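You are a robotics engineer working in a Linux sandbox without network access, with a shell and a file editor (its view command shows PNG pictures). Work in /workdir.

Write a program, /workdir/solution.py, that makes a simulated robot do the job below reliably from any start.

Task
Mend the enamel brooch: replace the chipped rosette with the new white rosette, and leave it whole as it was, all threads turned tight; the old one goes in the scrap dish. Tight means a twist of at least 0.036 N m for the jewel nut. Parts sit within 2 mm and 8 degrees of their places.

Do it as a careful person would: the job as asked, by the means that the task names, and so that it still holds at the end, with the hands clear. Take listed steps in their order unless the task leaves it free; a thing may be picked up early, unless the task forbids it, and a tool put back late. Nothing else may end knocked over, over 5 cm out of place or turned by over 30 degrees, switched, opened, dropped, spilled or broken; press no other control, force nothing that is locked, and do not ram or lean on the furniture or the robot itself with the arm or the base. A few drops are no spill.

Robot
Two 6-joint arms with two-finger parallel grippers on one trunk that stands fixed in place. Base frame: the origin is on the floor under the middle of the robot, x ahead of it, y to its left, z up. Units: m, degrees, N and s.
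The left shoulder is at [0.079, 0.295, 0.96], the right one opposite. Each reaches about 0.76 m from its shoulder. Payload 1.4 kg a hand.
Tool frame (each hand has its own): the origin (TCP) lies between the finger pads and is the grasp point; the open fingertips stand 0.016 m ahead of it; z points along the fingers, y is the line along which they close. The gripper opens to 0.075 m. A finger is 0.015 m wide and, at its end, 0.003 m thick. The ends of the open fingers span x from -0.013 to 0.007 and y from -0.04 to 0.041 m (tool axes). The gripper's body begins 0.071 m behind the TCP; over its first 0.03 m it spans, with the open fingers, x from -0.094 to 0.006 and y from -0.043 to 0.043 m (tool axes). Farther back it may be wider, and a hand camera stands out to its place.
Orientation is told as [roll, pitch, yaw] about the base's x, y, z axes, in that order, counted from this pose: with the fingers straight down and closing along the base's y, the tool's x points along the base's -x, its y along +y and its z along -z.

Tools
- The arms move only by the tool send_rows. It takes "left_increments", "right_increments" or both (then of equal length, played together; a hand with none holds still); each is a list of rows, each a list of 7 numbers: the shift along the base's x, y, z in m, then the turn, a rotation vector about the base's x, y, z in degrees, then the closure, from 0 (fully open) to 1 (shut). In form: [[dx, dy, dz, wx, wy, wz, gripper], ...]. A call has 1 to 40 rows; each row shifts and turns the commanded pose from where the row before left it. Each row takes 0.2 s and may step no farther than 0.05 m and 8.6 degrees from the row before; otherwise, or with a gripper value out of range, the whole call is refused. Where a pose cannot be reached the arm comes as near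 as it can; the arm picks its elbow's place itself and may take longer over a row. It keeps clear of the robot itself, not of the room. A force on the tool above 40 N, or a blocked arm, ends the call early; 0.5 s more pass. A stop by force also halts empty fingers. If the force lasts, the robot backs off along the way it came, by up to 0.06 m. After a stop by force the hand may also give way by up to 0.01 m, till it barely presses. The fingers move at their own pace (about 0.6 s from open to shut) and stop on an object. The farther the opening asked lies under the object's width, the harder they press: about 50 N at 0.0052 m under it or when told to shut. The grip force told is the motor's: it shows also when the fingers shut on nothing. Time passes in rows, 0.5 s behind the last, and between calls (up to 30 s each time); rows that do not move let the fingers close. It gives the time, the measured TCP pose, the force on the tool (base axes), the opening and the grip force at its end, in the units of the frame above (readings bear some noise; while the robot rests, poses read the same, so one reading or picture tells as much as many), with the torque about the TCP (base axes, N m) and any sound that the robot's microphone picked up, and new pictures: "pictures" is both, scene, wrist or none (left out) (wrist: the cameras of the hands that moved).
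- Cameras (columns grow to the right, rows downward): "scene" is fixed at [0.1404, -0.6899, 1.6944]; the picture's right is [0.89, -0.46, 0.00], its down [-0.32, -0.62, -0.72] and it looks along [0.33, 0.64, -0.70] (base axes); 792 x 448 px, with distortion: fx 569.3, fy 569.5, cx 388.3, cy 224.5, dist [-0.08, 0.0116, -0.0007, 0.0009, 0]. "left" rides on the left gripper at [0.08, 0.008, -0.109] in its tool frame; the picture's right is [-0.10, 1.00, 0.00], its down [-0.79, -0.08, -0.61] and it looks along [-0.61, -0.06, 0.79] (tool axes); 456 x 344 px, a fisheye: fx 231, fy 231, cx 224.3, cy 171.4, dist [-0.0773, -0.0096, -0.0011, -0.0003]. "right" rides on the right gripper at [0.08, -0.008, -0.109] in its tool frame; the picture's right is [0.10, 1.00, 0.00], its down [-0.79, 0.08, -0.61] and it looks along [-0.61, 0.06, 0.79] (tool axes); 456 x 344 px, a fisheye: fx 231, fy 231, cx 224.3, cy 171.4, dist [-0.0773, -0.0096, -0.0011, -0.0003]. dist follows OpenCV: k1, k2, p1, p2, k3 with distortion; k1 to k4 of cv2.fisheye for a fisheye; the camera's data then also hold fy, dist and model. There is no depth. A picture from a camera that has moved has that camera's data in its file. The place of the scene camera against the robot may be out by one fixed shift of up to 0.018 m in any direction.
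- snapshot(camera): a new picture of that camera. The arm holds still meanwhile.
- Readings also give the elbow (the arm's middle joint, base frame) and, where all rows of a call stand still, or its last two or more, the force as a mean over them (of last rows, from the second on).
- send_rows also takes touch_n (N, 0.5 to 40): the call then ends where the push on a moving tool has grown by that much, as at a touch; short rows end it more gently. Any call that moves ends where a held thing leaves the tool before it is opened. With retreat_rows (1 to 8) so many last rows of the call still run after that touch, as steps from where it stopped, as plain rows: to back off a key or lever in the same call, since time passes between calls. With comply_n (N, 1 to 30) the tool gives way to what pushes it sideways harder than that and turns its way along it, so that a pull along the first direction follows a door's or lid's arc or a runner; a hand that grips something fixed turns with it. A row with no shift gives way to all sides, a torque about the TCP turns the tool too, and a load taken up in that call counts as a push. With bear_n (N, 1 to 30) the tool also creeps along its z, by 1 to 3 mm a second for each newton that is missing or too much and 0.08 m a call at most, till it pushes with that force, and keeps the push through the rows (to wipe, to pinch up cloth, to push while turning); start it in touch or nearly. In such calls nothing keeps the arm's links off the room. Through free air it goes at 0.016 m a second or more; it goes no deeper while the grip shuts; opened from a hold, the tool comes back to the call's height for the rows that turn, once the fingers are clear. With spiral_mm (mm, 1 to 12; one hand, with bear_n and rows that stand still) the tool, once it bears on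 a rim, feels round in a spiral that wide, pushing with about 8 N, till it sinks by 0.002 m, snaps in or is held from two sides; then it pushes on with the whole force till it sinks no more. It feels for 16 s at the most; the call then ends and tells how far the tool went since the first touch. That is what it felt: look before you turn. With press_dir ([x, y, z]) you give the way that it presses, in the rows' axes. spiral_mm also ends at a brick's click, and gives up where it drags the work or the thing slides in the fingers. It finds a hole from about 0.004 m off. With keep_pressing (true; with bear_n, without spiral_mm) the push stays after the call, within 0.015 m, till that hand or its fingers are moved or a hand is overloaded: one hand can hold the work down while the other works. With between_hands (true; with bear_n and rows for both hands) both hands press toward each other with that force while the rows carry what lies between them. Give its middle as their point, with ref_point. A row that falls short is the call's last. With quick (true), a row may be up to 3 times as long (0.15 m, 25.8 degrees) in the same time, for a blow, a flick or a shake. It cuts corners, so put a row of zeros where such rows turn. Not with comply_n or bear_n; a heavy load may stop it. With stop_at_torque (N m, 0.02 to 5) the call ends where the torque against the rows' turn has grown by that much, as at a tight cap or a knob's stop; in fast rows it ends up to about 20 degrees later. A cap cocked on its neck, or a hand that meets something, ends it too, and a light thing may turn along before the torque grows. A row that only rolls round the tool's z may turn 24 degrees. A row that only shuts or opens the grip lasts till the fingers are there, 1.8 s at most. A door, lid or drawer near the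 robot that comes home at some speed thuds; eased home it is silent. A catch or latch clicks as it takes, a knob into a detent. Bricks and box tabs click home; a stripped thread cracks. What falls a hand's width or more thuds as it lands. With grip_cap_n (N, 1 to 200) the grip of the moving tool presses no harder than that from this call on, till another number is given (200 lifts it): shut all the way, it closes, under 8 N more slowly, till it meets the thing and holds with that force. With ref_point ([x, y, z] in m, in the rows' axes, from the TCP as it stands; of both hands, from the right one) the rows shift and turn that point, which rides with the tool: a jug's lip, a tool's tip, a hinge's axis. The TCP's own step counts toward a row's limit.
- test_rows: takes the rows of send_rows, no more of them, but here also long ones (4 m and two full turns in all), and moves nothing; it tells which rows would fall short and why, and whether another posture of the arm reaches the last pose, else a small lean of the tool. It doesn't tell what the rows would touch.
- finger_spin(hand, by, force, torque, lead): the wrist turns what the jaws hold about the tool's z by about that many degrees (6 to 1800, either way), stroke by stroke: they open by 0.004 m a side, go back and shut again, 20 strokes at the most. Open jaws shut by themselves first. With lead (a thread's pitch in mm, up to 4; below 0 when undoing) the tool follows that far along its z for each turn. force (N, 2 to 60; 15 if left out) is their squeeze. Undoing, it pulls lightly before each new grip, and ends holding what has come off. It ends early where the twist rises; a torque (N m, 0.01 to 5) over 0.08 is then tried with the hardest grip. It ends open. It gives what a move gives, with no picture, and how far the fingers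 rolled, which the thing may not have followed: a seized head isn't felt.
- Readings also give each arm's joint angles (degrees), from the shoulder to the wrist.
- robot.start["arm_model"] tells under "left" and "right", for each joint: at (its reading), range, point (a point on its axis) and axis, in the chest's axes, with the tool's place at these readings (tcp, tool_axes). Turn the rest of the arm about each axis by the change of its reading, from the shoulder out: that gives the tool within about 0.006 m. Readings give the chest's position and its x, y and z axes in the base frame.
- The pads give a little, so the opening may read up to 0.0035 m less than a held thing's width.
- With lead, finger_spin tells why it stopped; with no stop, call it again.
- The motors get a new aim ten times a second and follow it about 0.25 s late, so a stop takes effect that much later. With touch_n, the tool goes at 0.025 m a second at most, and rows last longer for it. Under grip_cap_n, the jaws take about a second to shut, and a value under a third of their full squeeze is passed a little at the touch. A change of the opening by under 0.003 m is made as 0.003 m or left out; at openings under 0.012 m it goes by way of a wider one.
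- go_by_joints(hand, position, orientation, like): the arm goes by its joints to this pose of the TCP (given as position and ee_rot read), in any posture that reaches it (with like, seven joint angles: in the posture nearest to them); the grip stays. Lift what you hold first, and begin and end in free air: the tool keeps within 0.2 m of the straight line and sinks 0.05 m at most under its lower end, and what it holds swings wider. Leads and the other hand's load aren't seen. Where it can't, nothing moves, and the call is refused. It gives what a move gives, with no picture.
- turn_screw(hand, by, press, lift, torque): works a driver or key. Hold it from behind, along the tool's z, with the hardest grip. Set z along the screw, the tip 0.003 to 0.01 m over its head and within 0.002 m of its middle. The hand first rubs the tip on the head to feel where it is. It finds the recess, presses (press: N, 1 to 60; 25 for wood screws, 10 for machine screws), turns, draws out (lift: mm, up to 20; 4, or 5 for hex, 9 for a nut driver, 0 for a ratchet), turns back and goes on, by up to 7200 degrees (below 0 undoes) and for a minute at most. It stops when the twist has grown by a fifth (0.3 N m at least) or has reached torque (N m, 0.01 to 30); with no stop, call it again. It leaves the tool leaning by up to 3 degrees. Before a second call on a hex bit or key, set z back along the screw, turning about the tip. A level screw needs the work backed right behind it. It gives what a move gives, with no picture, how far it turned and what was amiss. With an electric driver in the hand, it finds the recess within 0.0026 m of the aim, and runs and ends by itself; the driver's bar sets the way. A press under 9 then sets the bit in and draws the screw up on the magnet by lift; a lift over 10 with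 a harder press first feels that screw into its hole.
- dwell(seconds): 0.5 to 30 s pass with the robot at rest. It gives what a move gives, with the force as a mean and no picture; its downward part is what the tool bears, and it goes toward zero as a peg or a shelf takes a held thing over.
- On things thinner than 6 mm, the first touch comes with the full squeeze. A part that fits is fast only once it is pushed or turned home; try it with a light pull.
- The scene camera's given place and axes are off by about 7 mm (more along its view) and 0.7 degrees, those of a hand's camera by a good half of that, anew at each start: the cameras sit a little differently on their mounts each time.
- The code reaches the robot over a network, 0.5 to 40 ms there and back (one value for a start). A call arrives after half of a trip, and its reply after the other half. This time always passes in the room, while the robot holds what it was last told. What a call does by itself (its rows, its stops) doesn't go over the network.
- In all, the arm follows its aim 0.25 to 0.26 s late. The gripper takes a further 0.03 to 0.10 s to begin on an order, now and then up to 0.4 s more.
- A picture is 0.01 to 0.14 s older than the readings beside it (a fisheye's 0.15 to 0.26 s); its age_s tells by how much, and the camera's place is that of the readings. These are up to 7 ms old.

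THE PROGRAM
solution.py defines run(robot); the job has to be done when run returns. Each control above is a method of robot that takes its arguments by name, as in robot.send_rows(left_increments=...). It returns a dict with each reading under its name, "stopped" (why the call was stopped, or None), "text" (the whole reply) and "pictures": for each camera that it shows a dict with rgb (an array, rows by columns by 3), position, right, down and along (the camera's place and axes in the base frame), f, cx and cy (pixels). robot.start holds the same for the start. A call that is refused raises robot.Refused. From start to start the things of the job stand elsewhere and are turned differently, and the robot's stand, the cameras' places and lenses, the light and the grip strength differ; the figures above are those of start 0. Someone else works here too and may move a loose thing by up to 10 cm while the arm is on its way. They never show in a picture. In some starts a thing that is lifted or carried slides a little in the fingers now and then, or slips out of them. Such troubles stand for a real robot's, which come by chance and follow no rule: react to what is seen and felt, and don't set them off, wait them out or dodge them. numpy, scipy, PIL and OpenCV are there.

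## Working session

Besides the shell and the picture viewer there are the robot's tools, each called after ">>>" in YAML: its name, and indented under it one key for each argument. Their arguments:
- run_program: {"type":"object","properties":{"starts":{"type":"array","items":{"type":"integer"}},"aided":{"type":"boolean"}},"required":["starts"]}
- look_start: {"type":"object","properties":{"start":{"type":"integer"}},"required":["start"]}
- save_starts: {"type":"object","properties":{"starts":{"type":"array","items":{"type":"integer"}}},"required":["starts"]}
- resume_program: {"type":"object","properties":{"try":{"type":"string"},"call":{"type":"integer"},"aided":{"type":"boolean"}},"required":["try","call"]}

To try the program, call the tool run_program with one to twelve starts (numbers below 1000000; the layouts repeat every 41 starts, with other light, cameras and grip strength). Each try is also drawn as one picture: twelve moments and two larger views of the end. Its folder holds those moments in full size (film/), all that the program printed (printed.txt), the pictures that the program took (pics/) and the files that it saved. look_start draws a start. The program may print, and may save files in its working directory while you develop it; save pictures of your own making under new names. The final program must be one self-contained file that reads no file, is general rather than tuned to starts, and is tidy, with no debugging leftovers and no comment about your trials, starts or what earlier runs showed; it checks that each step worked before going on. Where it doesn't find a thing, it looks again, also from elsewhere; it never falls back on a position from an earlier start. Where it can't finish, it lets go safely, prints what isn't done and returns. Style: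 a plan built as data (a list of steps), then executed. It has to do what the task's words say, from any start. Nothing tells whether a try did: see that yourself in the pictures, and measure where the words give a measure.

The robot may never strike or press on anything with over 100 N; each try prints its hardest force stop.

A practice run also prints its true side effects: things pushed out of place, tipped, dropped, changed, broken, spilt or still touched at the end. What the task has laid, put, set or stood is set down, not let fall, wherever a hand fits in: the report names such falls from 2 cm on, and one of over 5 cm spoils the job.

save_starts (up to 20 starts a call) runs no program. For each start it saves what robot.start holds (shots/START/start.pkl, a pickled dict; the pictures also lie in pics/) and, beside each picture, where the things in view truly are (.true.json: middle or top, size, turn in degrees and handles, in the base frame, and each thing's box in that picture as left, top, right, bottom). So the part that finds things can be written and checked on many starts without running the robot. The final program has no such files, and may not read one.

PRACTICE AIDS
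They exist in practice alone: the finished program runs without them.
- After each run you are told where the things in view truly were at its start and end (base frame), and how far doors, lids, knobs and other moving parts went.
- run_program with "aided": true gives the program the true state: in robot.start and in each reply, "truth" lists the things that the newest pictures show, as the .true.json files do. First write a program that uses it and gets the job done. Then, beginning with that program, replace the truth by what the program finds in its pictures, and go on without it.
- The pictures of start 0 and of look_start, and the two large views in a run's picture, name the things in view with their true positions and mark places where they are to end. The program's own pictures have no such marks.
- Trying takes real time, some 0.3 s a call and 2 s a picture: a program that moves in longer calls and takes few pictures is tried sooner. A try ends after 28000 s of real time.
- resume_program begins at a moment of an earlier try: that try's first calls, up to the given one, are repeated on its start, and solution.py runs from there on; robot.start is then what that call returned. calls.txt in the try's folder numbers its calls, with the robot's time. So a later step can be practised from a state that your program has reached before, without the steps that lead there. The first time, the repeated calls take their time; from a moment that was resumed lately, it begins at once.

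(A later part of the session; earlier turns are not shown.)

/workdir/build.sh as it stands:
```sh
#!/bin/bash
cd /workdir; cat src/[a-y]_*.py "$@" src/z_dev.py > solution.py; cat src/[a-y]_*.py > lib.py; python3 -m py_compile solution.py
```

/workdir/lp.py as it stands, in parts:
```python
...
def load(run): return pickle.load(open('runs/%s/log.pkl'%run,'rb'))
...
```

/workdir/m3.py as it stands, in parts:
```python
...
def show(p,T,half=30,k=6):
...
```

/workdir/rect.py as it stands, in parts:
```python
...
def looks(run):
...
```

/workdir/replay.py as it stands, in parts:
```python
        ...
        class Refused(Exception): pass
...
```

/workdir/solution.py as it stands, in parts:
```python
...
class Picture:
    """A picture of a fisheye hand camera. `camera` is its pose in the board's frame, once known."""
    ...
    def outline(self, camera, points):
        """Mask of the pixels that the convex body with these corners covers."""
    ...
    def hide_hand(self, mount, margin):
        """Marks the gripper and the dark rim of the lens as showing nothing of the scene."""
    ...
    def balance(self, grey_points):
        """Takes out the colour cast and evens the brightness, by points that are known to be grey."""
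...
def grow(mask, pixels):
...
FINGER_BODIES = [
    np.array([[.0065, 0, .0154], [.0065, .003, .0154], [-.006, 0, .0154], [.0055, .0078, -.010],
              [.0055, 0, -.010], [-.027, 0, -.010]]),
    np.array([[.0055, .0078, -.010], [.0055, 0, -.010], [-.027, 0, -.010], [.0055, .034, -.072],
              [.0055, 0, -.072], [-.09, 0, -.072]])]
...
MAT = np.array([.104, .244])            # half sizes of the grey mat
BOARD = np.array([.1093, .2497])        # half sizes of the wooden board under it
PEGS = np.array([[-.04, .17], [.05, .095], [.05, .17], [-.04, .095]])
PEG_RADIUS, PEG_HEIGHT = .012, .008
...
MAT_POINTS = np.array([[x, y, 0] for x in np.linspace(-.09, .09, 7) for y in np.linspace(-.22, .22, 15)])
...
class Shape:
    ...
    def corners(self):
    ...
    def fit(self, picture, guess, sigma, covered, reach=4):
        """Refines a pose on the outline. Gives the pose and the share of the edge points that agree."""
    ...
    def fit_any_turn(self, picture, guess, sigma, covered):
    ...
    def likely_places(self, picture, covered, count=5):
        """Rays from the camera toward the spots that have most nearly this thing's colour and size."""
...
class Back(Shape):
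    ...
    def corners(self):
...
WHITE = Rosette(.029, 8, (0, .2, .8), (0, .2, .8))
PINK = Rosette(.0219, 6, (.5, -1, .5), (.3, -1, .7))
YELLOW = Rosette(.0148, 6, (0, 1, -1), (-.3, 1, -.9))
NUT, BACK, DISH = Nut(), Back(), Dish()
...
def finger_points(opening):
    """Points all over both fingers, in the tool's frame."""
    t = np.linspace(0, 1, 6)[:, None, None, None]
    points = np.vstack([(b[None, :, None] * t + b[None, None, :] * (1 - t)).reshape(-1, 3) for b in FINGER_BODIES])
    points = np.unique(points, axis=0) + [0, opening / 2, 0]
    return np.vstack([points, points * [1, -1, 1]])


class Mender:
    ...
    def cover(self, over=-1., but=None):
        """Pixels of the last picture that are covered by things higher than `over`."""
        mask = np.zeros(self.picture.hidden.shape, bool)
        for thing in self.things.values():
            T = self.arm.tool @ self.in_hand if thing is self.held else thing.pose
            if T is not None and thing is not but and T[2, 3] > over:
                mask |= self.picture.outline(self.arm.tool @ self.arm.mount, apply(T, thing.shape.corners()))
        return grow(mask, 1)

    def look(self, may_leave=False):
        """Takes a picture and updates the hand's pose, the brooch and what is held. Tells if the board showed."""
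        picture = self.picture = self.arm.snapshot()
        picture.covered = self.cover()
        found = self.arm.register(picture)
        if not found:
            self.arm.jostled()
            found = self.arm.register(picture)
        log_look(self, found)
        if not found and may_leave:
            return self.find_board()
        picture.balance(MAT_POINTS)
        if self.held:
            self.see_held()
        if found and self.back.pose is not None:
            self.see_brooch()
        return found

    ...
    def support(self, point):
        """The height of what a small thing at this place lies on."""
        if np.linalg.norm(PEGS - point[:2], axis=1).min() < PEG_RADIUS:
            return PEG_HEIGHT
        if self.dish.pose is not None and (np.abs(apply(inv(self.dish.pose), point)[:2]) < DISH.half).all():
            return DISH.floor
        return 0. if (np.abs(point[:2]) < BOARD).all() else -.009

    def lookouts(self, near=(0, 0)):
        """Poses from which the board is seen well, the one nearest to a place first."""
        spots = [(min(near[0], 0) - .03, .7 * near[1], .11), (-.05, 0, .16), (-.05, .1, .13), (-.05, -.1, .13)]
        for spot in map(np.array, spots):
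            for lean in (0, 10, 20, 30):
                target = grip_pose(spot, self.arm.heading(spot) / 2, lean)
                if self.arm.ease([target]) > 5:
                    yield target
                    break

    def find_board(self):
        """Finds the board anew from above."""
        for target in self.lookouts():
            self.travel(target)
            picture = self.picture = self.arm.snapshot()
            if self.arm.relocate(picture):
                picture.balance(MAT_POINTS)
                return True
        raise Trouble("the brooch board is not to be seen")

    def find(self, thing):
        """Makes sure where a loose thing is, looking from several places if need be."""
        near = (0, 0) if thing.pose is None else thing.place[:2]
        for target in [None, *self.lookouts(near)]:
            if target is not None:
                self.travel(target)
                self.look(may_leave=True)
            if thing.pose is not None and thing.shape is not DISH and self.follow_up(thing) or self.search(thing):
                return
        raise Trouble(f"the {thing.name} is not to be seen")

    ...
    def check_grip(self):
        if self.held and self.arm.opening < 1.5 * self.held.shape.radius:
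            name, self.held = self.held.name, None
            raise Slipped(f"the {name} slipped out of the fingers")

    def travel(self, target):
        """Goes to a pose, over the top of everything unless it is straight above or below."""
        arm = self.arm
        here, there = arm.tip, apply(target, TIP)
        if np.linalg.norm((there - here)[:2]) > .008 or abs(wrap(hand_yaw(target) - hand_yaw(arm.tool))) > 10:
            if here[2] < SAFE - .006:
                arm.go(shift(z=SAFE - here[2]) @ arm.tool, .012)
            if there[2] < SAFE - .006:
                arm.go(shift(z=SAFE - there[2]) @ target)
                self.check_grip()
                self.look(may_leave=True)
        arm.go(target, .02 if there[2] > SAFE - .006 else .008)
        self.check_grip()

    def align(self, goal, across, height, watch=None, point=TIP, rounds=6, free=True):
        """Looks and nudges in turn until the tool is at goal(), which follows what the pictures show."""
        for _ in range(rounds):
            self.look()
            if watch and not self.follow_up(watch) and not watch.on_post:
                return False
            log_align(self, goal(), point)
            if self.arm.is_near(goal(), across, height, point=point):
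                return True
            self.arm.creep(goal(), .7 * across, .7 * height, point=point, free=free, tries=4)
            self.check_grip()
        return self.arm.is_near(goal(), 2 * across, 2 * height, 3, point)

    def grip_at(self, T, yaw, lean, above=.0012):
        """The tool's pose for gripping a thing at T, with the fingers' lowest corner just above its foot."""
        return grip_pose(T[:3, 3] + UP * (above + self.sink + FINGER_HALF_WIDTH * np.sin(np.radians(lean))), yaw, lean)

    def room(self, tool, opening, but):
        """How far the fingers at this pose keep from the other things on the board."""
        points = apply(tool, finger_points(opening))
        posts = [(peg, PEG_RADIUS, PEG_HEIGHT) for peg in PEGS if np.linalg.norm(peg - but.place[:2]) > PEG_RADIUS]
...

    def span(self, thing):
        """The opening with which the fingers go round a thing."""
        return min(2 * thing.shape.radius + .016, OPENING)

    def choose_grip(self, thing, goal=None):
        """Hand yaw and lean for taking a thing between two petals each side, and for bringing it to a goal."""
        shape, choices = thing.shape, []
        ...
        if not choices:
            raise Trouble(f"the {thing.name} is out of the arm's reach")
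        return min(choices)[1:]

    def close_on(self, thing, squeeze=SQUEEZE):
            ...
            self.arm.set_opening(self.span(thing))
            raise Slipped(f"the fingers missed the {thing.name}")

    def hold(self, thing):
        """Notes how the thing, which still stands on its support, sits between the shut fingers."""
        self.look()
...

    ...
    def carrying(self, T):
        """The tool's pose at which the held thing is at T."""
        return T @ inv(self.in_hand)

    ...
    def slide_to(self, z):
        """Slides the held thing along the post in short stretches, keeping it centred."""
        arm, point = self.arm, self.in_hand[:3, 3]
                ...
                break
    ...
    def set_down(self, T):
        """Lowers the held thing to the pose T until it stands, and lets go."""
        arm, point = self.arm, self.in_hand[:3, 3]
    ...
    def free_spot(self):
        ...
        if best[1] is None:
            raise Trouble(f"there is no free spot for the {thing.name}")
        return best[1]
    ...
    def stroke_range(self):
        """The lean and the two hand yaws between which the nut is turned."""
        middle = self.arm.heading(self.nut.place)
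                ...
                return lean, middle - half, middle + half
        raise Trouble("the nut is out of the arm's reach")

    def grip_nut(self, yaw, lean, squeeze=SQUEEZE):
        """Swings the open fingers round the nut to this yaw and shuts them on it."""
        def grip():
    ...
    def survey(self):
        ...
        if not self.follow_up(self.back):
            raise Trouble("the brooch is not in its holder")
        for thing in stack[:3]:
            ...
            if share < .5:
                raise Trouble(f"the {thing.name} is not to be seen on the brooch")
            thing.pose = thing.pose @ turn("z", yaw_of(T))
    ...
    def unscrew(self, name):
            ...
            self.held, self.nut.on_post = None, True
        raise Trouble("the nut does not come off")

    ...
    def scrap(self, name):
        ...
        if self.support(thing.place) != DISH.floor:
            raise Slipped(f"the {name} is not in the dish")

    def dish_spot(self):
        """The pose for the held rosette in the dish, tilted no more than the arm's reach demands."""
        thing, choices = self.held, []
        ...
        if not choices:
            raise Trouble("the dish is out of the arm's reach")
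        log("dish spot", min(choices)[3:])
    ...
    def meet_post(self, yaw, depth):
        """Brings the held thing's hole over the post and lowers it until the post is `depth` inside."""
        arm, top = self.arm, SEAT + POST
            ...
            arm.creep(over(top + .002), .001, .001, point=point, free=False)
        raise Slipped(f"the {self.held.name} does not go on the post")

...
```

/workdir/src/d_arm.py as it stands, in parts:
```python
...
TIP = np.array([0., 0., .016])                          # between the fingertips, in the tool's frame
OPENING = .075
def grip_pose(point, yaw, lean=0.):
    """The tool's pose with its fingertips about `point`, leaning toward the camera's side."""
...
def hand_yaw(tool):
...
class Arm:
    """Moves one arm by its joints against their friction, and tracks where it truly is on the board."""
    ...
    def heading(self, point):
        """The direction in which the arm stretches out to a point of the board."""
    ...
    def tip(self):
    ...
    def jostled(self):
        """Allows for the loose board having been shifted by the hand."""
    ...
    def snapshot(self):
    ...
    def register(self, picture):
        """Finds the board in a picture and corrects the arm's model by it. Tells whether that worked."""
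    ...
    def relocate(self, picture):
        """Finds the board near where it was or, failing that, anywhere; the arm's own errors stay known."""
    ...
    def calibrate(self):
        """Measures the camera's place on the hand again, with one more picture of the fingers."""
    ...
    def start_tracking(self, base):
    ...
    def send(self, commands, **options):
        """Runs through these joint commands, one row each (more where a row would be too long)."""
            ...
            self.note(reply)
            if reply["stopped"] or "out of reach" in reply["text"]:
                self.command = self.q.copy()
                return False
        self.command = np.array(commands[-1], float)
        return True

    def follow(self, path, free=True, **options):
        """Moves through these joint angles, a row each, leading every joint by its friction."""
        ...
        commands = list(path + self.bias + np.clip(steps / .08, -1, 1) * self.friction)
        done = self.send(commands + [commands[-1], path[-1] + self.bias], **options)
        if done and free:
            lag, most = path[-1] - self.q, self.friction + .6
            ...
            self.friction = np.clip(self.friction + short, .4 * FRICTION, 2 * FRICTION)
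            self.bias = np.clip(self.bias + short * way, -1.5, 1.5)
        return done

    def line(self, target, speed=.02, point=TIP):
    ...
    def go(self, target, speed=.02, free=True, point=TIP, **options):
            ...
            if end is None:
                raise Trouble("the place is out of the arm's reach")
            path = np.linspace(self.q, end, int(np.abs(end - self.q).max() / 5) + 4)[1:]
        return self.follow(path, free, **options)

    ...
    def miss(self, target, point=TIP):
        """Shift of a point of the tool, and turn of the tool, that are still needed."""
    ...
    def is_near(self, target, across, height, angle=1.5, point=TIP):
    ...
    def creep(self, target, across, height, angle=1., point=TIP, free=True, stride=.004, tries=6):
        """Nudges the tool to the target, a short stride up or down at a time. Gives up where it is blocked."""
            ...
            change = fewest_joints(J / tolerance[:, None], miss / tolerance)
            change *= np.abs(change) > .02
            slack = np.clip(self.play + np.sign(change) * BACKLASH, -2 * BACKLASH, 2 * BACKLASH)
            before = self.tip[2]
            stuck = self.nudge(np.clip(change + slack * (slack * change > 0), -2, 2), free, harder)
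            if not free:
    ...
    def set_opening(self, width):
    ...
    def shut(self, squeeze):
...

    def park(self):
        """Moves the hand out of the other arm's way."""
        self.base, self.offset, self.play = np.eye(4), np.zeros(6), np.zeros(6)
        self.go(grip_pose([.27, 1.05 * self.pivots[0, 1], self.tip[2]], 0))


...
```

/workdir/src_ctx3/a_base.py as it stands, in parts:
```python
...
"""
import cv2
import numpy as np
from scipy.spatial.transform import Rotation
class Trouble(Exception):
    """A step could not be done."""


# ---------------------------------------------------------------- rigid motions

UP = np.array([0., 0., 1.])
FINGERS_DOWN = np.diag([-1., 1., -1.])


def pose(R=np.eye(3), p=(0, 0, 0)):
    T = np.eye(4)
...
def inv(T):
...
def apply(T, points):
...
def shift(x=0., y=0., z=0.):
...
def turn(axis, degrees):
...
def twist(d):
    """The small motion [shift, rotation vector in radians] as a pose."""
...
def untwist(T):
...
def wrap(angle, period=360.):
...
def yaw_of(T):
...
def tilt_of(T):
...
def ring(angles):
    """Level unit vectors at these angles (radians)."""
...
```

```bash
cd /workdir && ls runs | tail -30; grep -v "fit back" runs/022_start2/printed.txt | cut -c1-220 | sed -n '1,60p'; ls runs/022_start2; cat replay.py | head -60
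```

```text
002_start1
005_start2
006_start3
007_start2
008_start2
009_start2
010_start2
011_start2
012_start2
013_start2
014_start2
015_start2
016_start2
017_start2
018_start2
019_start2
020_start2
021_start2
022_start2
023_start2
024_start2
0 ===== survey 
      jewel [ 0  0 50] y-90 t0 | yellow [ 0  0 41] y-90 t0 | pink [ 0  0 35] y-90 t0 | chipped [ 0  0 30] y-90 t0 | new [-40  95  11] y-80 t0 | brooch [-11   0  32] y-90 t0 | brooch [0 0 7] y-90 t0
3 mount [-0.04 -2.15 -5.61] 0.33 
5      fit dish [  18. -148.    0.] yaw -60.0 tilt 0.0 share 0.03 
5      fit new rosette [-39.98  94.6    8.01] yaw 10.2 tilt 0.0 share 1.00 
8 mount [-0.18 -1.83 -5.46] 0.29 
11 mount [-0.33 -1.89 -5.34] 0.27 
12 look True 1.00 tip [-1.58 -0.57 72.41] tilt 0.2 yaw -0.2 open 50.4 jump [ 0.16  0.05 -0.43] 
12      fit chipped rosette [-0.02 -0.08 26.98] yaw -0.4 tilt 0.1 share 0.92 
12      fit pink rosette [ 0.15 -0.07 32.57] yaw 29.9 tilt 0.1 share 0.98 
12      fit yellow rosette [-0.31 -0.04 38.16] yaw 30.7 tilt 0.0 share 1.00 
12 ===== unscrew jewel nut 
      jewel [ 0  0 50] y-90 t0 | yellow [ 0  0 41] y-90 t0 | pink [ 0  0 35] y-90 t0 | chipped [ 0  0 30] y-90 t0 | new [-40  95  11] y-80 t0 | brooch [-11   0  32] y-90 t0 | brooch [0 0 7] y-90 t0
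12 strokes 10 -125.81 54.19 
15 look True 0.97 tip [-2.38  2.1  63.79] tilt 10.1 yaw -126.0 open 36.5 jump [-0.88 -1.65 -0.26] 
15      miss [ 2.48 -1.78 -1.66 -0.91 -1.19  0.36] 
17 look True 0.97 tip [-0.69  0.79 63.73] tilt 10.1 yaw -126.0 open 36.5 jump [ 0.12 -1.24 -0.11] 
17      miss [ 0.87 -0.09 -1.6  -0.63 -0.88  0.29] 
18 look True 0.98 tip [-0.59  0.75 63.73] tilt 10.1 yaw -126.0 open 36.5 jump [0.03 0.12 0.  ] 
18      miss [  0.68  -0.21 -15.6   -0.63  -0.89   0.3 ] 
28 look True 0.94 tip [-0.87  3.04 47.27] tilt 9.6 yaw -125.5 open 36.5 jump [ 1.48 -0.87 -0.14] 
28      miss [ 1.05 -2.34  0.86 -1.73 -1.38 -0.14] 
33 look True 0.94 tip [ 0.72 -0.1  48.58] tilt 10.1 yaw -125.5 open 36.5 jump [-0.55  0.65 -0.55] 
33      miss [-0.6   0.86 -0.45 -0.98 -1.26 -0.13] 
38 look True 0.94 tip [ 0.22  1.43 47.56] tilt 9.9 yaw -125.7 open 36.5 jump [ 0.33 -0.32  0.16] 
38      miss [ 0.07 -1.14  0.57 -1.32 -1.3   0.  ] 
43 look True 0.92 tip [ 0.15 -0.01 47.68] tilt 10.2 yaw -126.4 open 36.5 jump [-0.36 -0.38  0.45] 
43      miss [ 0.15  0.65  0.45 -0.91 -1.4   0.76] 
45 TURN 180.6 gone 180.2 tip [ 1.36 -1.51 47.82] F [-1.1  1.4  0. ] T [ 0.02 -0.04 -0.04] open 12.3 grip 27.5 cmd-q [-0.06 -0.12  0.33  0.24 -0.11  0.13] None 
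48 look True 0.94 tip [ 3.1   4.21 48.8 ] tilt 9.8 yaw -125.1 open 36.3 jump [ 1.72 -0.68 -0.18] 
48      miss [-2.97 -3.43 -0.37 -0.14  0.06 -0.69] 
51 look True 0.93 tip [ 0.55  1.3  48.78] tilt 9.5 yaw -125.4 open 36.3 jump [ 0.56 -0.05 -0.19] 
51      miss [-0.43 -0.83 -0.35 -0.4   0.21 -0.45] 
53 look True 0.94 tip [ 0.09  0.44 48.79] tilt 9.8 yaw -125.6 open 36.3 jump [-0.07  0.1   0.  ] 
53      miss [ 0.1  -0.03 -0.36 -0.16  0.05 -0.16] 
55 TURN 179.8 gone 179.3 tip [ 1.82 -0.61 48.78] F [ 1.4 -0.5  0.4] T [ 0.04 -0.03 -0.04] open 12.5 grip 15.8 cmd-q [ 0.01 -0.12  0.26  0.33 -0.42  0.41] None 
58 look True 0.93 tip [ 1.43  4.31 48.44] tilt 9.8 yaw -125.0 open 36.5 jump [ 0.31 -0.4  -0.07] 
58      miss [-1.18 -3.74  0.29 -0.3  -0.1  -0.79] 
61 look True 0.93 tip [ 0.21  0.49 48.47] tilt 9.9 yaw -125.3 open 36.5 jump [-0.36 -0.06 -0.02] 
61      miss [-0.2   0.25  0.26 -0.06  0.11 -0.48] 
63 TURN 179.5 gone 179.1 tip [ 0.68 -0.45 49.05] F [-0.3  0.5  0.1] T [-0.02 -0.03 -0.05] open 12.5 grip 16.5 cmd-q [-0.04  0.02  0.05  0.32 -0.34  0.17] None 
66 look True 0.94 tip [ 1.74  4.13 48.33] tilt 9.6 yaw -125.2 open 36.5 jump [0.77 0.01 0.57] 
66      miss [-1.66 -3.22  0.7  -0.41  0.09 -0.57] 
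71 look True 0.94 tip [ 0.13  0.07 49.76] tilt 10.9 yaw -125.9 open 36.5 jump [-0.39  0.24 -0.04] 
71      miss [-0.04  0.46 -0.74  0.82 -0.46  0.1 ] 
73 TURN 180.1 gone 179.7 tip [ 0.81 -0.36 51.26] F [-1.9  1.8  0.4] T [ 0.01 -0.04 -0.04] open 12.5 grip 16.3 cmd-q [-0.07  0.22 -0.04  0.23 -0.48  0.16] None 
76 look True 0.95 tip [ 0.17  4.67 49.6 ] tilt 9.7 yaw -125.3 open 36.5 jump [ 0.02 -0.22  0.26] 
76      miss [-0.24 -3.98 -0.28 -0.5  -0.22 -0.43] 
81 look True 0.93 tip [-0.84  0.85 49.52] tilt 10.8 yaw -125.9 open 36.5 jump [-0.12 -0.26  0.17] 
81      miss [ 0.58 -0.9  -0.19  0.56 -0.61  0.06] 
83 look True 0.93 tip [-0.5  -0.16 49.56] tilt 11.0 yaw -125.9 open 36.5 jump [0.08 0.08 0.17] 
83      miss [ 0.21  0.37 -0.23  0.84 -0.58  0.06] 
85 TURN 180.1 gone 179.7 tip [ 0.63 -0.77 50.87] F [-0.6  1.  -0.4] T [-0.02  0.01 -0.05] open 12.5 grip 16.8 cmd-q [-0.1   0.1   0.07  0.17 -0.5   0.09] None 
88 look True 0.94 tip [ 4.48  1.5  53.78] tilt 9.9 yaw -125.0 open 36.5 jump [ 0.01  0.36 -0.63] 
88      miss [-4.6  -1.17 -4.15  0.34  0.67 -0.88] 
93 look True 0.93 tip [-0.79  0.6  49.01] tilt 9.4 yaw -125.8 open 36.5 jump [ 0.29 -0.61  0.63] 
93      miss [ 0.71 -0.3   0.61 -0.67  0.17  0.03] 
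95 TURN 180.1 gone 179.6 tip [ 1.15 -0.91 49.09] F [ 1.5 -0.3  0.4] T [0.01 0.   0.  ] open 12.5 grip 15.6 cmd-q [-0.11 -0.25  0.44 -0.07 -0.55  0.18] None 
98 look True 0.94 tip [ 2.19  2.42 49.42] tilt 9.8 yaw -125.3 open 36.5 jump [-0.14  0.74 -0.08] 
98      miss [-2.1  -2.22  0.51 -0.21  0.06 -0.47] 
calls.txt
film
film.png
log.pkl
notes.pkl
pics
printed.txt
sends.pkl
sol.py
solution.py
import sys,pickle,io,contextlib,os,numpy as np
def replay(run,hook=None,sol=None,quiet=True):
    f=sol or ('/workdir/runs/%s/solution.py'%run if os.path.exists('/workdir/runs/%s/solution.py'%run) else '/workdir/runs/%s/sol.py'%run)
    g={'__name__':'x'}; exec(compile(open(f).read(),f,'exec'),g)
    g['RESUME']=(run,10**6)
    class Robot:
        class Refused(Exception): pass
        def __getattr__(s,n): raise g['Until']
    if hook: hook(g)
    cwd=os.getcwd(); os.makedirs('/tmp/rp',exist_ok=True); os.chdir('/tmp/rp')
    try:
        with contextlib.redirect_stdout(io.StringIO() if quiet else sys.stdout): g['run'](Robot())
    except Exception as e: print('ended',repr(e))
    os.chdir(cwd); return g
def sends(run):
    D=[]
    def hook(g):
        A=g['Arm']; send=A.send; nudge=A.nudge
        def s2(self,commands,**o):
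            d=dict(i=len(g['ROBOT'].log),side=self.side,q0=self.q.copy(),c0=self.command.copy(),cmds=np.array(commands),bias=self.bias.copy(),pulse=self.pulse.copy(),fr=self.friction.copy(),nudge=getattr(self,'_n',None),closure=self.closure,z=self.tip[2],play=self.play.copy())
            self._n=None; r=send(self,commands,**o); d['q1']=self.q.copy(); d['ok']=r; d['t']=self.reading['time']; d['F']=np.r_[self.reading[self.side+'_ft_force'],self.reading[self.side+'_wrist_torque']]; D.append(d); return r
        def n2(self,change,free=True,harder=0.):
            self._n=(change.copy(),free,harder+0*change); return nudge(self,change,free,harder)
        A.send=s2; A.nudge=n2
    replay(run,hook); return D
if __name__=='__main__':
    D=sends(sys.argv[1]); pickle.dump(D,open('runs/%s/sends.pkl'%sys.argv[1],'wb')); print(len(D))
```

```bash
cd /workdir && grep -v "fit back" runs/022_start2/printed.txt | cut -c1-220 | grep -n -E "=====|TURN|pull|slide|pushed|over post|first turn|turned|take|dish|Trouble|real" | tail -120
```

```text
1:0 ===== survey 
4:5      fit dish [  18. -148.    0.] yaw -60.0 tilt 0.0 share 0.03 
12:12 ===== unscrew jewel nut 
29:45 TURN 180.6 gone 180.2 tip [ 1.36 -1.51 47.82] F [-1.1  1.4  0. ] T [ 0.02 -0.04 -0.04] open 12.3 grip 27.5 cmd-q [-0.06 -0.12  0.33  0.24 -0.11  0.13] None 
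36:55 TURN 179.8 gone 179.3 tip [ 1.82 -0.61 48.78] F [ 1.4 -0.5  0.4] T [ 0.04 -0.03 -0.04] open 12.5 grip 15.8 cmd-q [ 0.01 -0.12  0.26  0.33 -0.42  0.41] None 
41:63 TURN 179.5 gone 179.1 tip [ 0.68 -0.45 49.05] F [-0.3  0.5  0.1] T [-0.02 -0.03 -0.05] open 12.5 grip 16.5 cmd-q [-0.04  0.02  0.05  0.32 -0.34  0.17] None 
46:73 TURN 180.1 gone 179.7 tip [ 0.81 -0.36 51.26] F [-1.9  1.8  0.4] T [ 0.01 -0.04 -0.04] open 12.5 grip 16.3 cmd-q [-0.07  0.22 -0.04  0.23 -0.48  0.16] None 
53:85 TURN 180.1 gone 179.7 tip [ 0.63 -0.77 50.87] F [-0.6  1.  -0.4] T [-0.02  0.01 -0.05] open 12.5 grip 16.8 cmd-q [-0.1   0.1   0.07  0.17 -0.5   0.09] None 
58:95 TURN 180.1 gone 179.6 tip [ 1.15 -0.91 49.09] F [ 1.5 -0.3  0.4] T [0.01 0.   0.  ] open 12.5 grip 15.6 cmd-q [-0.11 -0.25  0.44 -0.07 -0.55  0.18] None 
63:103 TURN 179.6 gone 179.2 tip [ 1.2  -1.78 49.84] F [ 2.9 -1.3  1.2] T [ 0.08  0.05 -0.04] open 12.5 grip 16.2 cmd-q [-0.14 -0.2   0.5  -0.09 -0.52  0.14] None 
68:111 TURN 180.0 gone 179.6 tip [ 0.48 -1.19 51.31] F [-3.5  1.9  0.3] T [ 0.   -0.05  0.02] open 12.5 grip 16.2 cmd-q [-0.11  0.25 -0.02  0.1  -0.6   0.12] None 
73:119 TURN 179.7 gone 179.2 tip [ 1.26 -0.76 51.09] F [-0.9  1.2  0.6] T [0.01 0.01 0.  ] open 12.5 grip 16.2 cmd-q [-0.1   0.2  -0.24  0.65 -0.38  0.22] None 
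82:136 TURN 179.7 gone 179.4 tip [ 0.34 -0.69 51.72] F [-2.3  1.9  0.7] T [ 0.   -0.04 -0.01] open 12.5 grip 15.3 cmd-q [-0.14  0.42 -0.6   0.65 -0.6   0.04] None 
95:154 TURN 179.8 gone 179.2 tip [ 0.75 -1.68 51.31] F [2.4 0.4 2.2] T [-0.02  0.   -0.03] open 12.5 grip 15.2 cmd-q [-0.07  0.05  0.06  0.4  -0.5   0.38] None 
100:161 TURN 101.7 gone 101.1 tip [ 0.02  0.56 51.63] F [-0.9  0.4 -0.3] T [-0.02  0.   -0.03] open 12.5 grip 13.0 cmd-q [-0.03  0.35 -0.54  0.2  -0.75  0.36] None 
107:170 TURN 180.0 gone 179.5 tip [ 3.27 -1.06 51.32] F [ 0.2 -0.8  0.1] T [ 0.03 -0.02 -0.02] open 12.5 grip 16.7 cmd-q [-0.04 -0.07  0.07  0.38 -0.17  0.29] None 
111:172 pull 4.68 [ 1.02  0.33 -2.25] 
113:173 ===== lay_aside jewel nut 
131:189 ===== lay_aside yellow rosette 
133:189 take yellow rosette -29.29 0 
154:218 slide [ 0.25  0.25 46.56] 
158:223 slide [-0.16 -1.15 53.07] 
175:245 ===== lay_aside pink rosette 
177:245 take pink rosette -30.1 0 
195:272 slide [-0.64 -0.96 38.08] 
199:280 slide [ 0.62 -0.93 47.05] 
203:286 slide [ 0.32 -0.22 49.55] 
207:291 slide [ 0.39 -1.04 53.34] 
221:310 ===== scrap chipped rosette 
223:310 take chipped rosette -22.89 0 
244:339 slide [-0.62 -0.05 35.22] 
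248:345 slide [ 0.25  0.3  43.09] 
252:351 slide [ 0.08 -1.04 51.63] 
256:354 slide [ 0.81 -0.53 53.78] 
258:355 dish spot [20.   -9.48 13.75  0.01] 
261:357      fit dish [  22. -154.    0.] yaw 12.0 tilt 0.0 share 0.05 
262:357 dish spot [10.   65.38 16.45  0.01] 
275:374 ===== thread_on new rosette 
281:376 take new rosette -12.34 0 
312:426 over post [0 0] 
316:432 pushed [ 3.86 -2.51 47.62] 
327:445 over post [0 0] 
331:451 pushed [-0.65  0.79 42.46] 
335:459 slide [-0.9   0.51 33.65] 
339:464 slide [ 0.33  0.62 26.99] 
343:467 ===== thread_on pink rosette 
347:467 take pink rosette -27.28 0 
381:525 over post [0 0] 
385:531 pushed [ 0.7   0.13 45.94] 
389:538 slide [ 0.33  0.25 39.42] 
393:545 slide [-0.23  0.62 32.33] 
397:548 ===== thread_on yellow rosette 
401:548 take yellow rosette -25.35 0 
435:596 over post [0 0] 
439:602 pushed [-1.01  0.59 45.33] 
443:607 slide [-0.11  0.15 37.97] 
447:610 ===== screw_on jewel nut 
450:610 take jewel nut -15.0 0 
454:real 759 cpu 14 calls 616
467:    self.take(nut, shift(z=seat) @ turn("z", yaw_of(nut.pose)))
469:  File "solution.py", line 1177, in take
```

```bash
cd /workdir && rm -rf src_ctx4 && cp -r src src_ctx4 && python3 - <<'EOF'
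import re
p='src/a_base.py'; s=open(p).read()
s=s.replace('''import cv2
import numpy as np''','''from contextlib import suppress

import cv2
import numpy as np''')
s=s.replace('''    """A step could not be done."""
''','''    """A step could not be done."""


class Setback(Trouble):
    """Something went wrong that a new attempt at the step may mend."""


class Stopped(Setback):
    """The robot ended a move early."""
''')
open(p,'w').write(s)
p='src/d_arm.py'; s=open(p).read()
s=s.replace('''            if reply["stopped"] or "out of reach" in reply["text"]:
                self.command = self.q.copy()
                return False
        self.command = np.array(commands[-1], float)
        return True
''','''            if reply["stopped"] or "out of reach" in reply["text"]:
                self.command = self.q.copy()
                raise Stopped(reply["stopped"] or "a move fell short")
        self.command = np.array(commands[-1], float)
''')
s=s.replace('''        done = self.send(commands + [commands[-1], path[-1] + self.bias], **options)
        if done and free:''','''        self.send(commands + [commands[-1], path[-1] + self.bias], **options)
        if free:''')
s=s.replace('''            self.bias = np.clip(self.bias + short * way, -1.5, 1.5)
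        return done
''','''            self.bias = np.clip(self.bias + short * way, -1.5, 1.5)
''')
s=s.replace('''        return self.follow(path, free, **options)''','''        self.follow(path, free, **options)''')
s=s.replace('''                raise Trouble("the place is out of the arm's reach")''','''                raise Setback("the place is out of the arm's reach")''')
s=s.replace('''            change *= np.abs(change) > .02
''','''            change *= np.abs(change) > .02
            if not change.any():
                break
''')
s=s.replace('''    def park(self):
        """Moves the hand out of the other arm's way."""
        self.base, self.offset, self.play = np.eye(4), np.zeros(6), np.zeros(6)
        self.go(grip_pose([.27, 1.05 * self.pivots[0, 1], self.tip[2]], 0))
''','''    def hover(self, x, y, lean=0.):
        """Moves the hand at its present height to a place in the robot's own frame."""
        self.start_tracking(np.eye(4))
        self.go(grip_pose([x, y, self.tip[2]], 0, lean))

    def park(self):
        """Moves the hand out of the other arm's way."""
        self.hover(.27, 1.05 * self.pivots[0, 1])
''')
open(p,'w').write(s)
EOF
cat > src/f_job.py <<'EOF'
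# ---------------------------------------------------------------- the hand among the things

SEAT = .027                 # height of the brooch's disc, on which the stack lies
TOP = .049                  # height of the post's end
LEAD_IN = .0016             # how far the nut goes on before its thread takes
THREAD = 2160.              # the nut's turn from there until it is tight
PITCH = .0006
SAFE = .072                 # fingertips at this height clear everything on the board
SQUEEZE = 15.               # newtons; at this grip the nut slips in the fingers at twice the twist asked for
TWIST = .05                 # N m at which the nut counts as tight
FINGER_HALF_WIDTH = .0065
LEANS = (0, 6, 10, 14, 18)
HOLDER = [((0, 0), .034), ((-.029, .019), .013), ((-.029, -.019), .013)]    # discs that cover block and leaves

LYING = np.array([.002, .002, .0002, .5, .5, 6])        # how far a pose may be from where it was last seen
IN_HAND = np.array([.002, .002, .0003, 1, 1, 8])
ANYWHERE = np.array([.004, .004, .0003, 1, 1, 12])


class Thing:
    def __init__(self, name, shape, level=None):
        self.name, self.shape = name, shape
        self.level = level              # its place in the brooch's stack
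        self.pose = None                # on the board, as last seen
        self.on_post = False
        self.angle = None               # of its petals on the finished brooch

    @property
    def place(self):
        return self.pose[:3, 3]

    @property
    def seat(self):
        return SEAT + self.level * WHITE.height

    def stand(self, T, z):
        """Notes it as standing level at height z, where T has it."""
        self.pose = shift(*T[:2, 3], z) @ turn("z", yaw_of(T))


def finger_points(opening):
    """Points all over both fingers, in the tool's frame."""
    t = np.linspace(0, 1, 6)[:, None, None, None]
    points = np.vstack([(b[None, :, None] * t + b[None, None, :] * (1 - t)).reshape(-1, 3) for b in FINGER_BODIES])
    points = np.unique(points, axis=0) + [0, opening / 2, 0]
    return np.vstack([points, points * [1, -1, 1]])


class Mender:
    def __init__(self, robot):
        self.robot, self.arm, self.picture = robot, None, None
        self.things = {thing.name: thing for thing in (
            Thing("back", BACK), Thing("chipped rosette", WHITE, 0), Thing("new rosette", WHITE, 0),
            Thing("pink rosette", PINK, 1), Thing("yellow rosette", YELLOW, 2), Thing("jewel nut", NUT, 3),
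            Thing("dish", DISH))}
        self.back, self.nut, self.dish = (self.things[name] for name in ("back", "jewel nut", "dish"))
        self.held = self.grasp = self.in_hand = None    # the thing, its pose in the tool when taken, and now
        self.unseen = 0                                 # pictures in a row that did not show it
        self.screwed = THREAD                           # how far the nut is turned on
        self.sink = 0.                                  # how much lower the fingertips are than they seem

    # -- seeing

    def cover(self, over=-1., but=()):
        """Pixels of the last picture that are covered by things higher than `over`."""
        mask = np.zeros(self.picture.hidden.shape, bool)
        for thing in self.things.values():
            T = self.arm.tool @ self.in_hand if thing is self.held else thing.pose
            if T is not None and thing not in but and T[2, 3] > over:
                mask |= self.picture.outline(self.arm.tool @ self.arm.mount, apply(T, thing.shape.corners()))
        return grow(mask, 1)

    def look(self):
        """Takes a picture and updates the hand's pose, the brooch and what is held."""
        picture = self.picture = self.arm.snapshot()
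        picture.covered = self.cover()
        found = self.arm.register(picture)
        if not found:
            self.arm.jostled()
            found = self.arm.register(picture)
        log_look(self, found)
        if not found:
            raise Setback("the board is not where it was")
        picture.balance(MAT_POINTS)
        if self.held:
            self.see_held()
        if self.back.pose is not None and self.follow_up(self.back):
            for thing in self.stack():
                thing.pose[:2, 3] = self.back.place[:2]

    def stack(self):
        return [thing for thing in self.things.values() if thing.on_post]

    def see(self, thing, guess, sigma=LYING):
        """Where a thing shows close to a guess, or None."""
        covered = self.cover(guess[2, 3] + (-.001 if thing is self.back else .001), [thing])
        T, share = thing.shape.fit(self.picture, guess, sigma, covered)
        log_fit(self, thing, T, share)
        return T if share > .6 else None

    def follow_up(self, thing):
        """Updates a standing thing's pose, and tells whether it still shows there."""
        T = self.see(thing, thing.pose)
        if T is not None:
            thing.stand(T, thing.place[2])
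        return T is not None

    def see_held(self):
        tool = self.arm.tool
        T = self.see(self.held, tool @ self.grasp, IN_HAND)
        self.unseen = self.unseen + 1 if T is None else 0
        if T is not None:
            change = untwist(inv(tool @ self.in_hand) @ T)
            self.in_hand = self.in_hand @ twist(change * (1 if np.linalg.norm(change[:3]) > .0006 else .5))
        self.held.pose = tool @ self.in_hand

    def has_slid(self):
        slide = inv(self.grasp) @ self.in_hand
        return self.unseen > 1 or np.linalg.norm(slide[:3, 3]) > .0018 or tilt_of(slide) > 4

    def search(self, thing):
        """Looks for a part anywhere in the last picture, the post included."""
        picture, shape, eye = self.picture, thing.shape, self.picture.camera[:3, 3]
        covered, best = self.cover(but=[thing, self.dish]), (None, .7)
        for ray in shape.likely_places(picture, covered):
            for z in {self.support(eye + ray), 0}:
                guess = shift(*(eye + ray * (z + shape.face - eye[2]) / ray[2])[:2], z)
                found = shape.fit_any_turn(picture, guess, ANYWHERE, covered)
                if abs(self.support(found[0][:3, 3]) - z) < .001:
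                    best = max(best, found, key=lambda f: f[1])
        if best[0] is None and thing.level == len(self.stack()):
            z = TOP - LEAD_IN if thing is self.nut else thing.seat
            T, share = shape.fit_any_turn(picture, shift(*self.back.place[:2], z), LYING, self.cover(z, [thing]))
            thing.on_post = share > .7 and np.linalg.norm((T[:3, 3] - self.back.place)[:2]) < .002
            best = (T, share) if thing.on_post else best
        if best[0] is None:
            return False
        yaw = 0 if thing.pose is None else yaw_of(thing.pose)
        thing.pose = shift(*best[0][:3, 3]) @ turn("z", yaw + wrap(yaw_of(best[0]) - yaw, shape.period))
        log_fit(self, thing, thing.pose, best[1])
        return True

    def support(self, point):
        """The height of what a small thing at this place lies on."""
        if np.linalg.norm(PEGS - point[:2], axis=1).min() < PEG_RADIUS:
            return PEG_HEIGHT
        if self.dish.pose is not None and (np.abs(apply(inv(self.dish.pose), point)[:2]) < DISH.half).all():
            return DISH.floor
        return 0. if (np.abs(point[:2]) < BOARD).all() else -.009

    def lookouts(self, near=(0, 0)):
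        """Poses from which the board is seen well, the one nearest to a place first."""
        spots = [(min(near[0], 0) - .03, .7 * near[1], .11), (-.05, 0, .16), (-.05, -.1, .13), (-.05, .1, .13),
                 (.03, .06, .12), (.03, -.06, .12), (-.12, 0, .13)]
        for spot in map(np.array, spots):
            for lean in (0, 10, 20, 30):
                target = grip_pose(spot, self.arm.heading(spot) / 2, lean)
                if self.arm.ease([target]) > 5:
                    yield target
                    break

    def views(self, thing):
        """Offers the last picture, then new ones from one lookout after another."""
        yield
        for target in self.lookouts((0, 0) if thing.pose is None else thing.place[:2]):
            self.travel(target)
            self.look()
            yield

    def find_board(self):
        """Finds the board anew from above."""
        for target in self.lookouts():
            self.travel(target)
            picture = self.picture = self.arm.snapshot()
            if self.arm.relocate(picture):
                picture.balance(MAT_POINTS)
                return
        raise Trouble("the brooch board is not to be seen")

    def find(self, thing):
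        """Makes sure where a loose part is, looking from several places if need be."""
        for _ in self.views(thing):
            if thing.pose is not None and self.stands(thing) and self.follow_up(thing) or self.search(thing):
                return
        raise Trouble(f"the {thing.name} is not to be seen")

    def stands(self, thing):
        return thing.on_post or abs(thing.place[2] - self.support(thing.place)) < .001

    def find_dish(self):
        best = (None, .025)
        for _ in self.views(self.dish):
            found = DISH.find(self.picture, self.cover(but=[self.dish]))
            log_fit(self, self.dish, *found)
            best = max(best, found, key=lambda f: f[1])
            if best[1] > .04:
                break
        if best[0] is None:
            raise Trouble("the scrap dish is not to be seen")
        self.dish.pose = best[0]

    # -- choosing grips and places

    def grip_at(self, T, yaw, lean):
        """The tool's pose for gripping a thing at T, with the fingers' lowest corner just above its foot."""
        return grip_pose(T[:3, 3] + UP * (.0012 + self.sink + FINGER_HALF_WIDTH * np.sin(np.radians(lean))), yaw, lean)

    def span(self, thing):
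        """The opening with which the fingers go round a thing."""
        return min(2 * thing.shape.radius + .016, OPENING)

    def obstacles(self, but):
        """Middle, radius and height of cylinders that cover all on the board except the dish and one thing."""
        found = [(peg, PEG_RADIUS, PEG_HEIGHT) for peg in PEGS]
        found += [(middle, radius, SEAT) for middle, radius in HOLDER] + [((0, 0), .003, TOP)]
        return found + [(t.place[:2], t.shape.radius + .002, t.place[2] + t.shape.height) for t in self.things.values()
                        if t.pose is not None and t not in (but, self.back, self.dish, self.held)]

    def room(self, tool, opening, but):
        """How far the fingers at this pose keep from the other things on the board."""
        points = apply(tool, finger_points(opening))
        gaps = [np.maximum(np.linalg.norm(points[:, :2] - middle, axis=1) - radius, points[:, 2] - top)
                for middle, radius, top in self.obstacles(but)]
        in_dish = apply(inv(self.dish.pose), points)
        to_rim = np.abs((np.abs(in_dish[:, :2]) - DISH.half + .003).max(1)) - .003
        return min(np.min(gaps), np.maximum(to_rim, in_dish[:, 2] - DISH.height).min())

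    def gap_round(self, T, thing):
        """How far a thing at T keeps from all others and from the mat's border."""
        gaps = [np.linalg.norm(T[:2, 3] - middle) - radius for middle, radius, _ in self.obstacles(thing)]
        gaps.append((np.abs(apply(inv(self.dish.pose), T[:3, 3])[:2]) - DISH.half).max())
        gaps.append((MAT - np.abs(T[:2, 3])).min() + .008)
        return min(gaps) - thing.shape.radius

    def choose_grip(self, thing, goal, leans):
        """Hand yaw and lean for taking a thing between two petals each side, and for bringing it to a goal."""
        shape, choices = thing.shape, []
        step, first = (15, 0) if shape is NUT else (shape.period, yaw_of(thing.pose) + shape.period / 2 - 90)
        for yaw in wrap(first + np.arange(0, 360, step)):
            for lean in leans:
                tool = self.grip_at(thing.pose, yaw, lean)
                tools = [tool] + ([] if goal is None else [goal @ inv(thing.pose) @ tool])
                ease = self.arm.ease(tools + [shift(z=.04) @ t for t in tools])
                if ease > 3:
                    room = 1 if thing.on_post else self.room(tool, self.span(thing), thing)
                    awry = sum(abs(wrap(hand_yaw(t) - self.arm.heading(t[:3, 3]) / 2)) for t in tools) / len(tools)
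                    choices.append((lean + awry / 5 + max(20 - ease, 0) + max(.005 - room, 0) * 6000, yaw, lean))
        if not choices:
            raise Trouble(f"the {thing.name} is out of the arm's reach")
        return min(choices)[1:]

    def free_spot(self, thing, tool_for):
        """A pose on the mat for a thing, with room for the fingers and within easy reach of tool_for(pose)."""
        choices = []
        for x in np.arange(-.075, .03, .015):
            for y in np.arange(-.18, .181, .015):
                spot = shift(x, y, 0) @ turn("z", yaw_of(thing.pose))
                room = min(self.room(tool_for(spot), self.span(thing), thing), self.gap_round(spot, thing))
                if room > .004:
                    choices.append((np.hypot(x, y) + 6 * max(.018 - room, 0), spot))
        best = (np.inf, None)
        for cost, spot in sorted(choices, key=lambda c: c[0]):
            if cost < best[0]:
                ease = self.arm.ease([tool_for(spot), shift(z=SAFE) @ tool_for(spot)])
                best = min(best, (cost + .005 * max(20 - ease, 0) if ease > 3 else np.inf, spot), key=lambda b: b[0])
        if best[1] is None:
            raise Trouble(f"there is no free spot for the {thing.name}")
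        return best[1]

    def dish_spot(self):
        """The pose for the held rosette in the dish, tilted no more than the arm's reach demands."""
        thing, choices = self.held, []
        ahead = self.arm.heading(self.dish.place)
        for tilt in range(0, 31, 5):
            for yaw in range(-180, 180, 15):
                lift = DISH.floor + (thing.shape.radius + .003) * np.sin(np.radians(tilt))
                spot = shift(*self.dish.place[:2], lift) @ turn("z", ahead) @ turn("y", -tilt) @ turn("z", yaw)
                tool = self.carrying(spot)
                ease = self.arm.ease([tool, shift(z=SAFE) @ tool])
                if ease > 3:
                    room = self.room(tool, self.arm.opening + .008, thing)
                    awry = abs(wrap(hand_yaw(tool) - ahead / 2))
                    choices.append((tilt + awry / 10 + max(12 - ease, 0) + max(.008 - room, 0) * 3000, spot))
        if not choices:
            raise Trouble("the dish is out of the arm's reach")
        return min(choices, key=lambda c: c[0])[1]

    # -- moving

    def check_grip(self):
        if self.held and self.arm.opening < 1.5 * self.held.shape.radius:
            name, self.held = self.held.name, None
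            raise Setback(f"the {name} slipped out of the fingers")

    def rise(self):
        if self.arm.tip[2] < SAFE - .006:
            self.arm.go(shift(z=SAFE - self.arm.tip[2]) @ self.arm.tool, .008)
        self.check_grip()

    def travel(self, target):
        """Goes to a pose, over the top of everything unless it is straight above or below."""
        arm, there = self.arm, apply(target, TIP)
        if np.linalg.norm((there - arm.tip)[:2]) > .008 or abs(wrap(hand_yaw(target) - hand_yaw(arm.tool))) > 10:
            self.rise()
            if there[2] < SAFE - .006:
                arm.go(shift(z=SAFE - there[2]) @ target)
                self.check_grip()
                self.look()
        arm.go(target, .02 if there[2] > SAFE - .006 else .008)
        self.check_grip()

    def align(self, goal, across, height, watch=None, rounds=7):
        """Looks and nudges in turn until the tool is at goal(), which follows what the pictures show."""
        point = self.in_hand[:3, 3] if self.held else TIP
        for _ in range(rounds):
            self.look()
            if watch and not self.follow_up(watch) and not watch.on_post:
                raise Setback(f"the {watch.name} is not where it was")
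            log_align(self, goal(), point)
            if self.arm.is_near(goal(), across, height, point=point):
                return
            self.arm.creep(goal(), .7 * across, .7 * height, point=point, tries=4)
            self.check_grip()
        if not self.arm.is_near(goal(), 2 * across, 2 * height, 3, point):
            raise Setback("the hand does not get to its place")

    def close_on(self, thing, squeeze=SQUEEZE):
        self.arm.shut(squeeze)
        self.arm.jostled()
        if not 1.65 * thing.shape.radius < self.arm.opening < 2 * thing.shape.radius + .002:
            self.arm.set_opening(self.span(thing))
            raise Setback(f"the fingers missed the {thing.name}")

    def hold(self, thing):
        """Notes how the thing, which still stands on its support, sits between the shut fingers."""
        self.look()
        T = self.see(thing, thing.pose, LYING * [1, 1, 1, 1, 1, 2])
        if T is not None:
            thing.stand(T, thing.place[2])
        self.held, self.unseen, thing.on_post = thing, 0, False
        self.grasp = self.in_hand = inv(self.arm.tool) @ thing.pose

    def take(self, thing, goal=None, leans=LEANS):
        """Grips a thing that has been found and lifts it clear."""
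        arm, threaded = self.arm, thing.on_post
        yaw, lean = self.choose_grip(thing, goal, leans)
        log("take", thing.name, yaw, lean)
        turned = yaw_of(thing.pose)

        def grip():
            return self.grip_at(thing.pose, yaw + (yaw_of(thing.pose) - turned) * (thing is not self.nut), lean)

        hover = shift(z=thing.shape.height + .008)
        self.rise()
        arm.set_opening(self.span(thing))
        self.travel(shift(z=.004) @ hover @ grip())
        self.align(lambda: hover @ grip(), .002, .003, thing)
        arm.creep(shift(z=.002) @ grip(), .001, .001)
        self.align(grip, .0008, .0006, thing)
        self.close_on(thing)
        self.hold(thing)
        if threaded:
            self.slide_to(TOP + .004)
        self.rise()

    def carrying(self, T):
        """The tool's pose at which the held thing is at T."""
        return T @ inv(self.in_hand)

    def push(self, target, across=.0007, tries=3):
        """Nudges the held thing toward a tool pose, as far as it goes, and looks."""
        self.arm.creep(target, across, .0006, point=self.in_hand[:3, 3], free=False, stride=.003, tries=tries)
        self.check_grip()
        self.arm.jostled()
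        self.look()

    def slide_to(self, z):
        """Slides the held thing along the post in short stretches, keeping it centred."""
        for _ in range(8):
            now = self.held.place[2]
            if abs(z - now) < .0008 or now > z > TOP:
                break
            stretch = shift(*self.back.place[:2], now + np.clip(z - now, -.008, .008))
            self.push(self.carrying(stretch @ turn("z", yaw_of(self.held.pose))))
            log("slide", self.held.place * 1e3)

    def release(self):
        thing, self.held = self.held, None
        self.arm.set_opening(min(self.arm.opening + .012, OPENING))
        self.arm.jostled()
        return thing

    def set_down(self, T):
        """Lowers the held thing to the pose T until it stands, and lets go."""
        self.travel(shift(z=.016) @ self.carrying(T))
        self.align(lambda: shift(z=.006) @ self.carrying(T), .002, .002)
        self.push(shift(z=-.0005) @ self.carrying(T), .002)
        thing = self.release()
        thing.stand(thing.pose, self.support(thing.place))
        self.rise()
        self.look()

    def meet_post(self, yaw, depth):
        """Brings the held thing's hole over the post and lowers it until the post is `depth` inside."""
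        def over(z):
            return self.carrying(shift(*(self.back.place[:2] + aside), z) @ turn("z", yaw))

        aside = (0, 0)
        self.travel(over(TOP + .02))
        for aside in [(0, 0), (0, 0), *(.0011 * ring(np.radians([0, 180, 90, 270]))[:, :2])]:
            self.align(lambda: over(TOP + .002), .0005, .001)
            log("over post", aside)
            if self.has_slid():
                raise Setback(f"the {self.held.name} has slid in the fingers")
            self.push(over(TOP - depth - .001), .0006, 2)
            log("pushed", self.held.place * 1e3)
            centred = np.linalg.norm((self.held.place - self.back.place)[:2]) < .002
            if centred and self.held.place[2] < TOP - depth / 2 - .0003:
                return
            self.arm.creep(over(TOP + .002), .001, .001, point=self.in_hand[:3, 3], free=False)
        raise Setback(f"the {self.held.name} does not go on the post")

    def recover(self):
        """After a setback: empties the hand, lifts it clear and finds the board again."""
        self.arm.send([self.arm.command] * 3)
        with suppress(Setback):
            self.check_grip()
        thing = self.held
        if thing:
            thing.pose = self.arm.tool @ self.in_hand
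            centred = np.linalg.norm((thing.place - self.back.place)[:2]) < .002
            if centred and thing.place[2] < TOP - .001:
                self.leave_on_post()
        else:
            self.arm.set_opening(min(self.arm.opening + .012 * (self.arm.closure == 1), OPENING))
        self.rise()
        self.find_board()
        if self.held:
            self.set_down(self.free_spot(thing, self.carrying))

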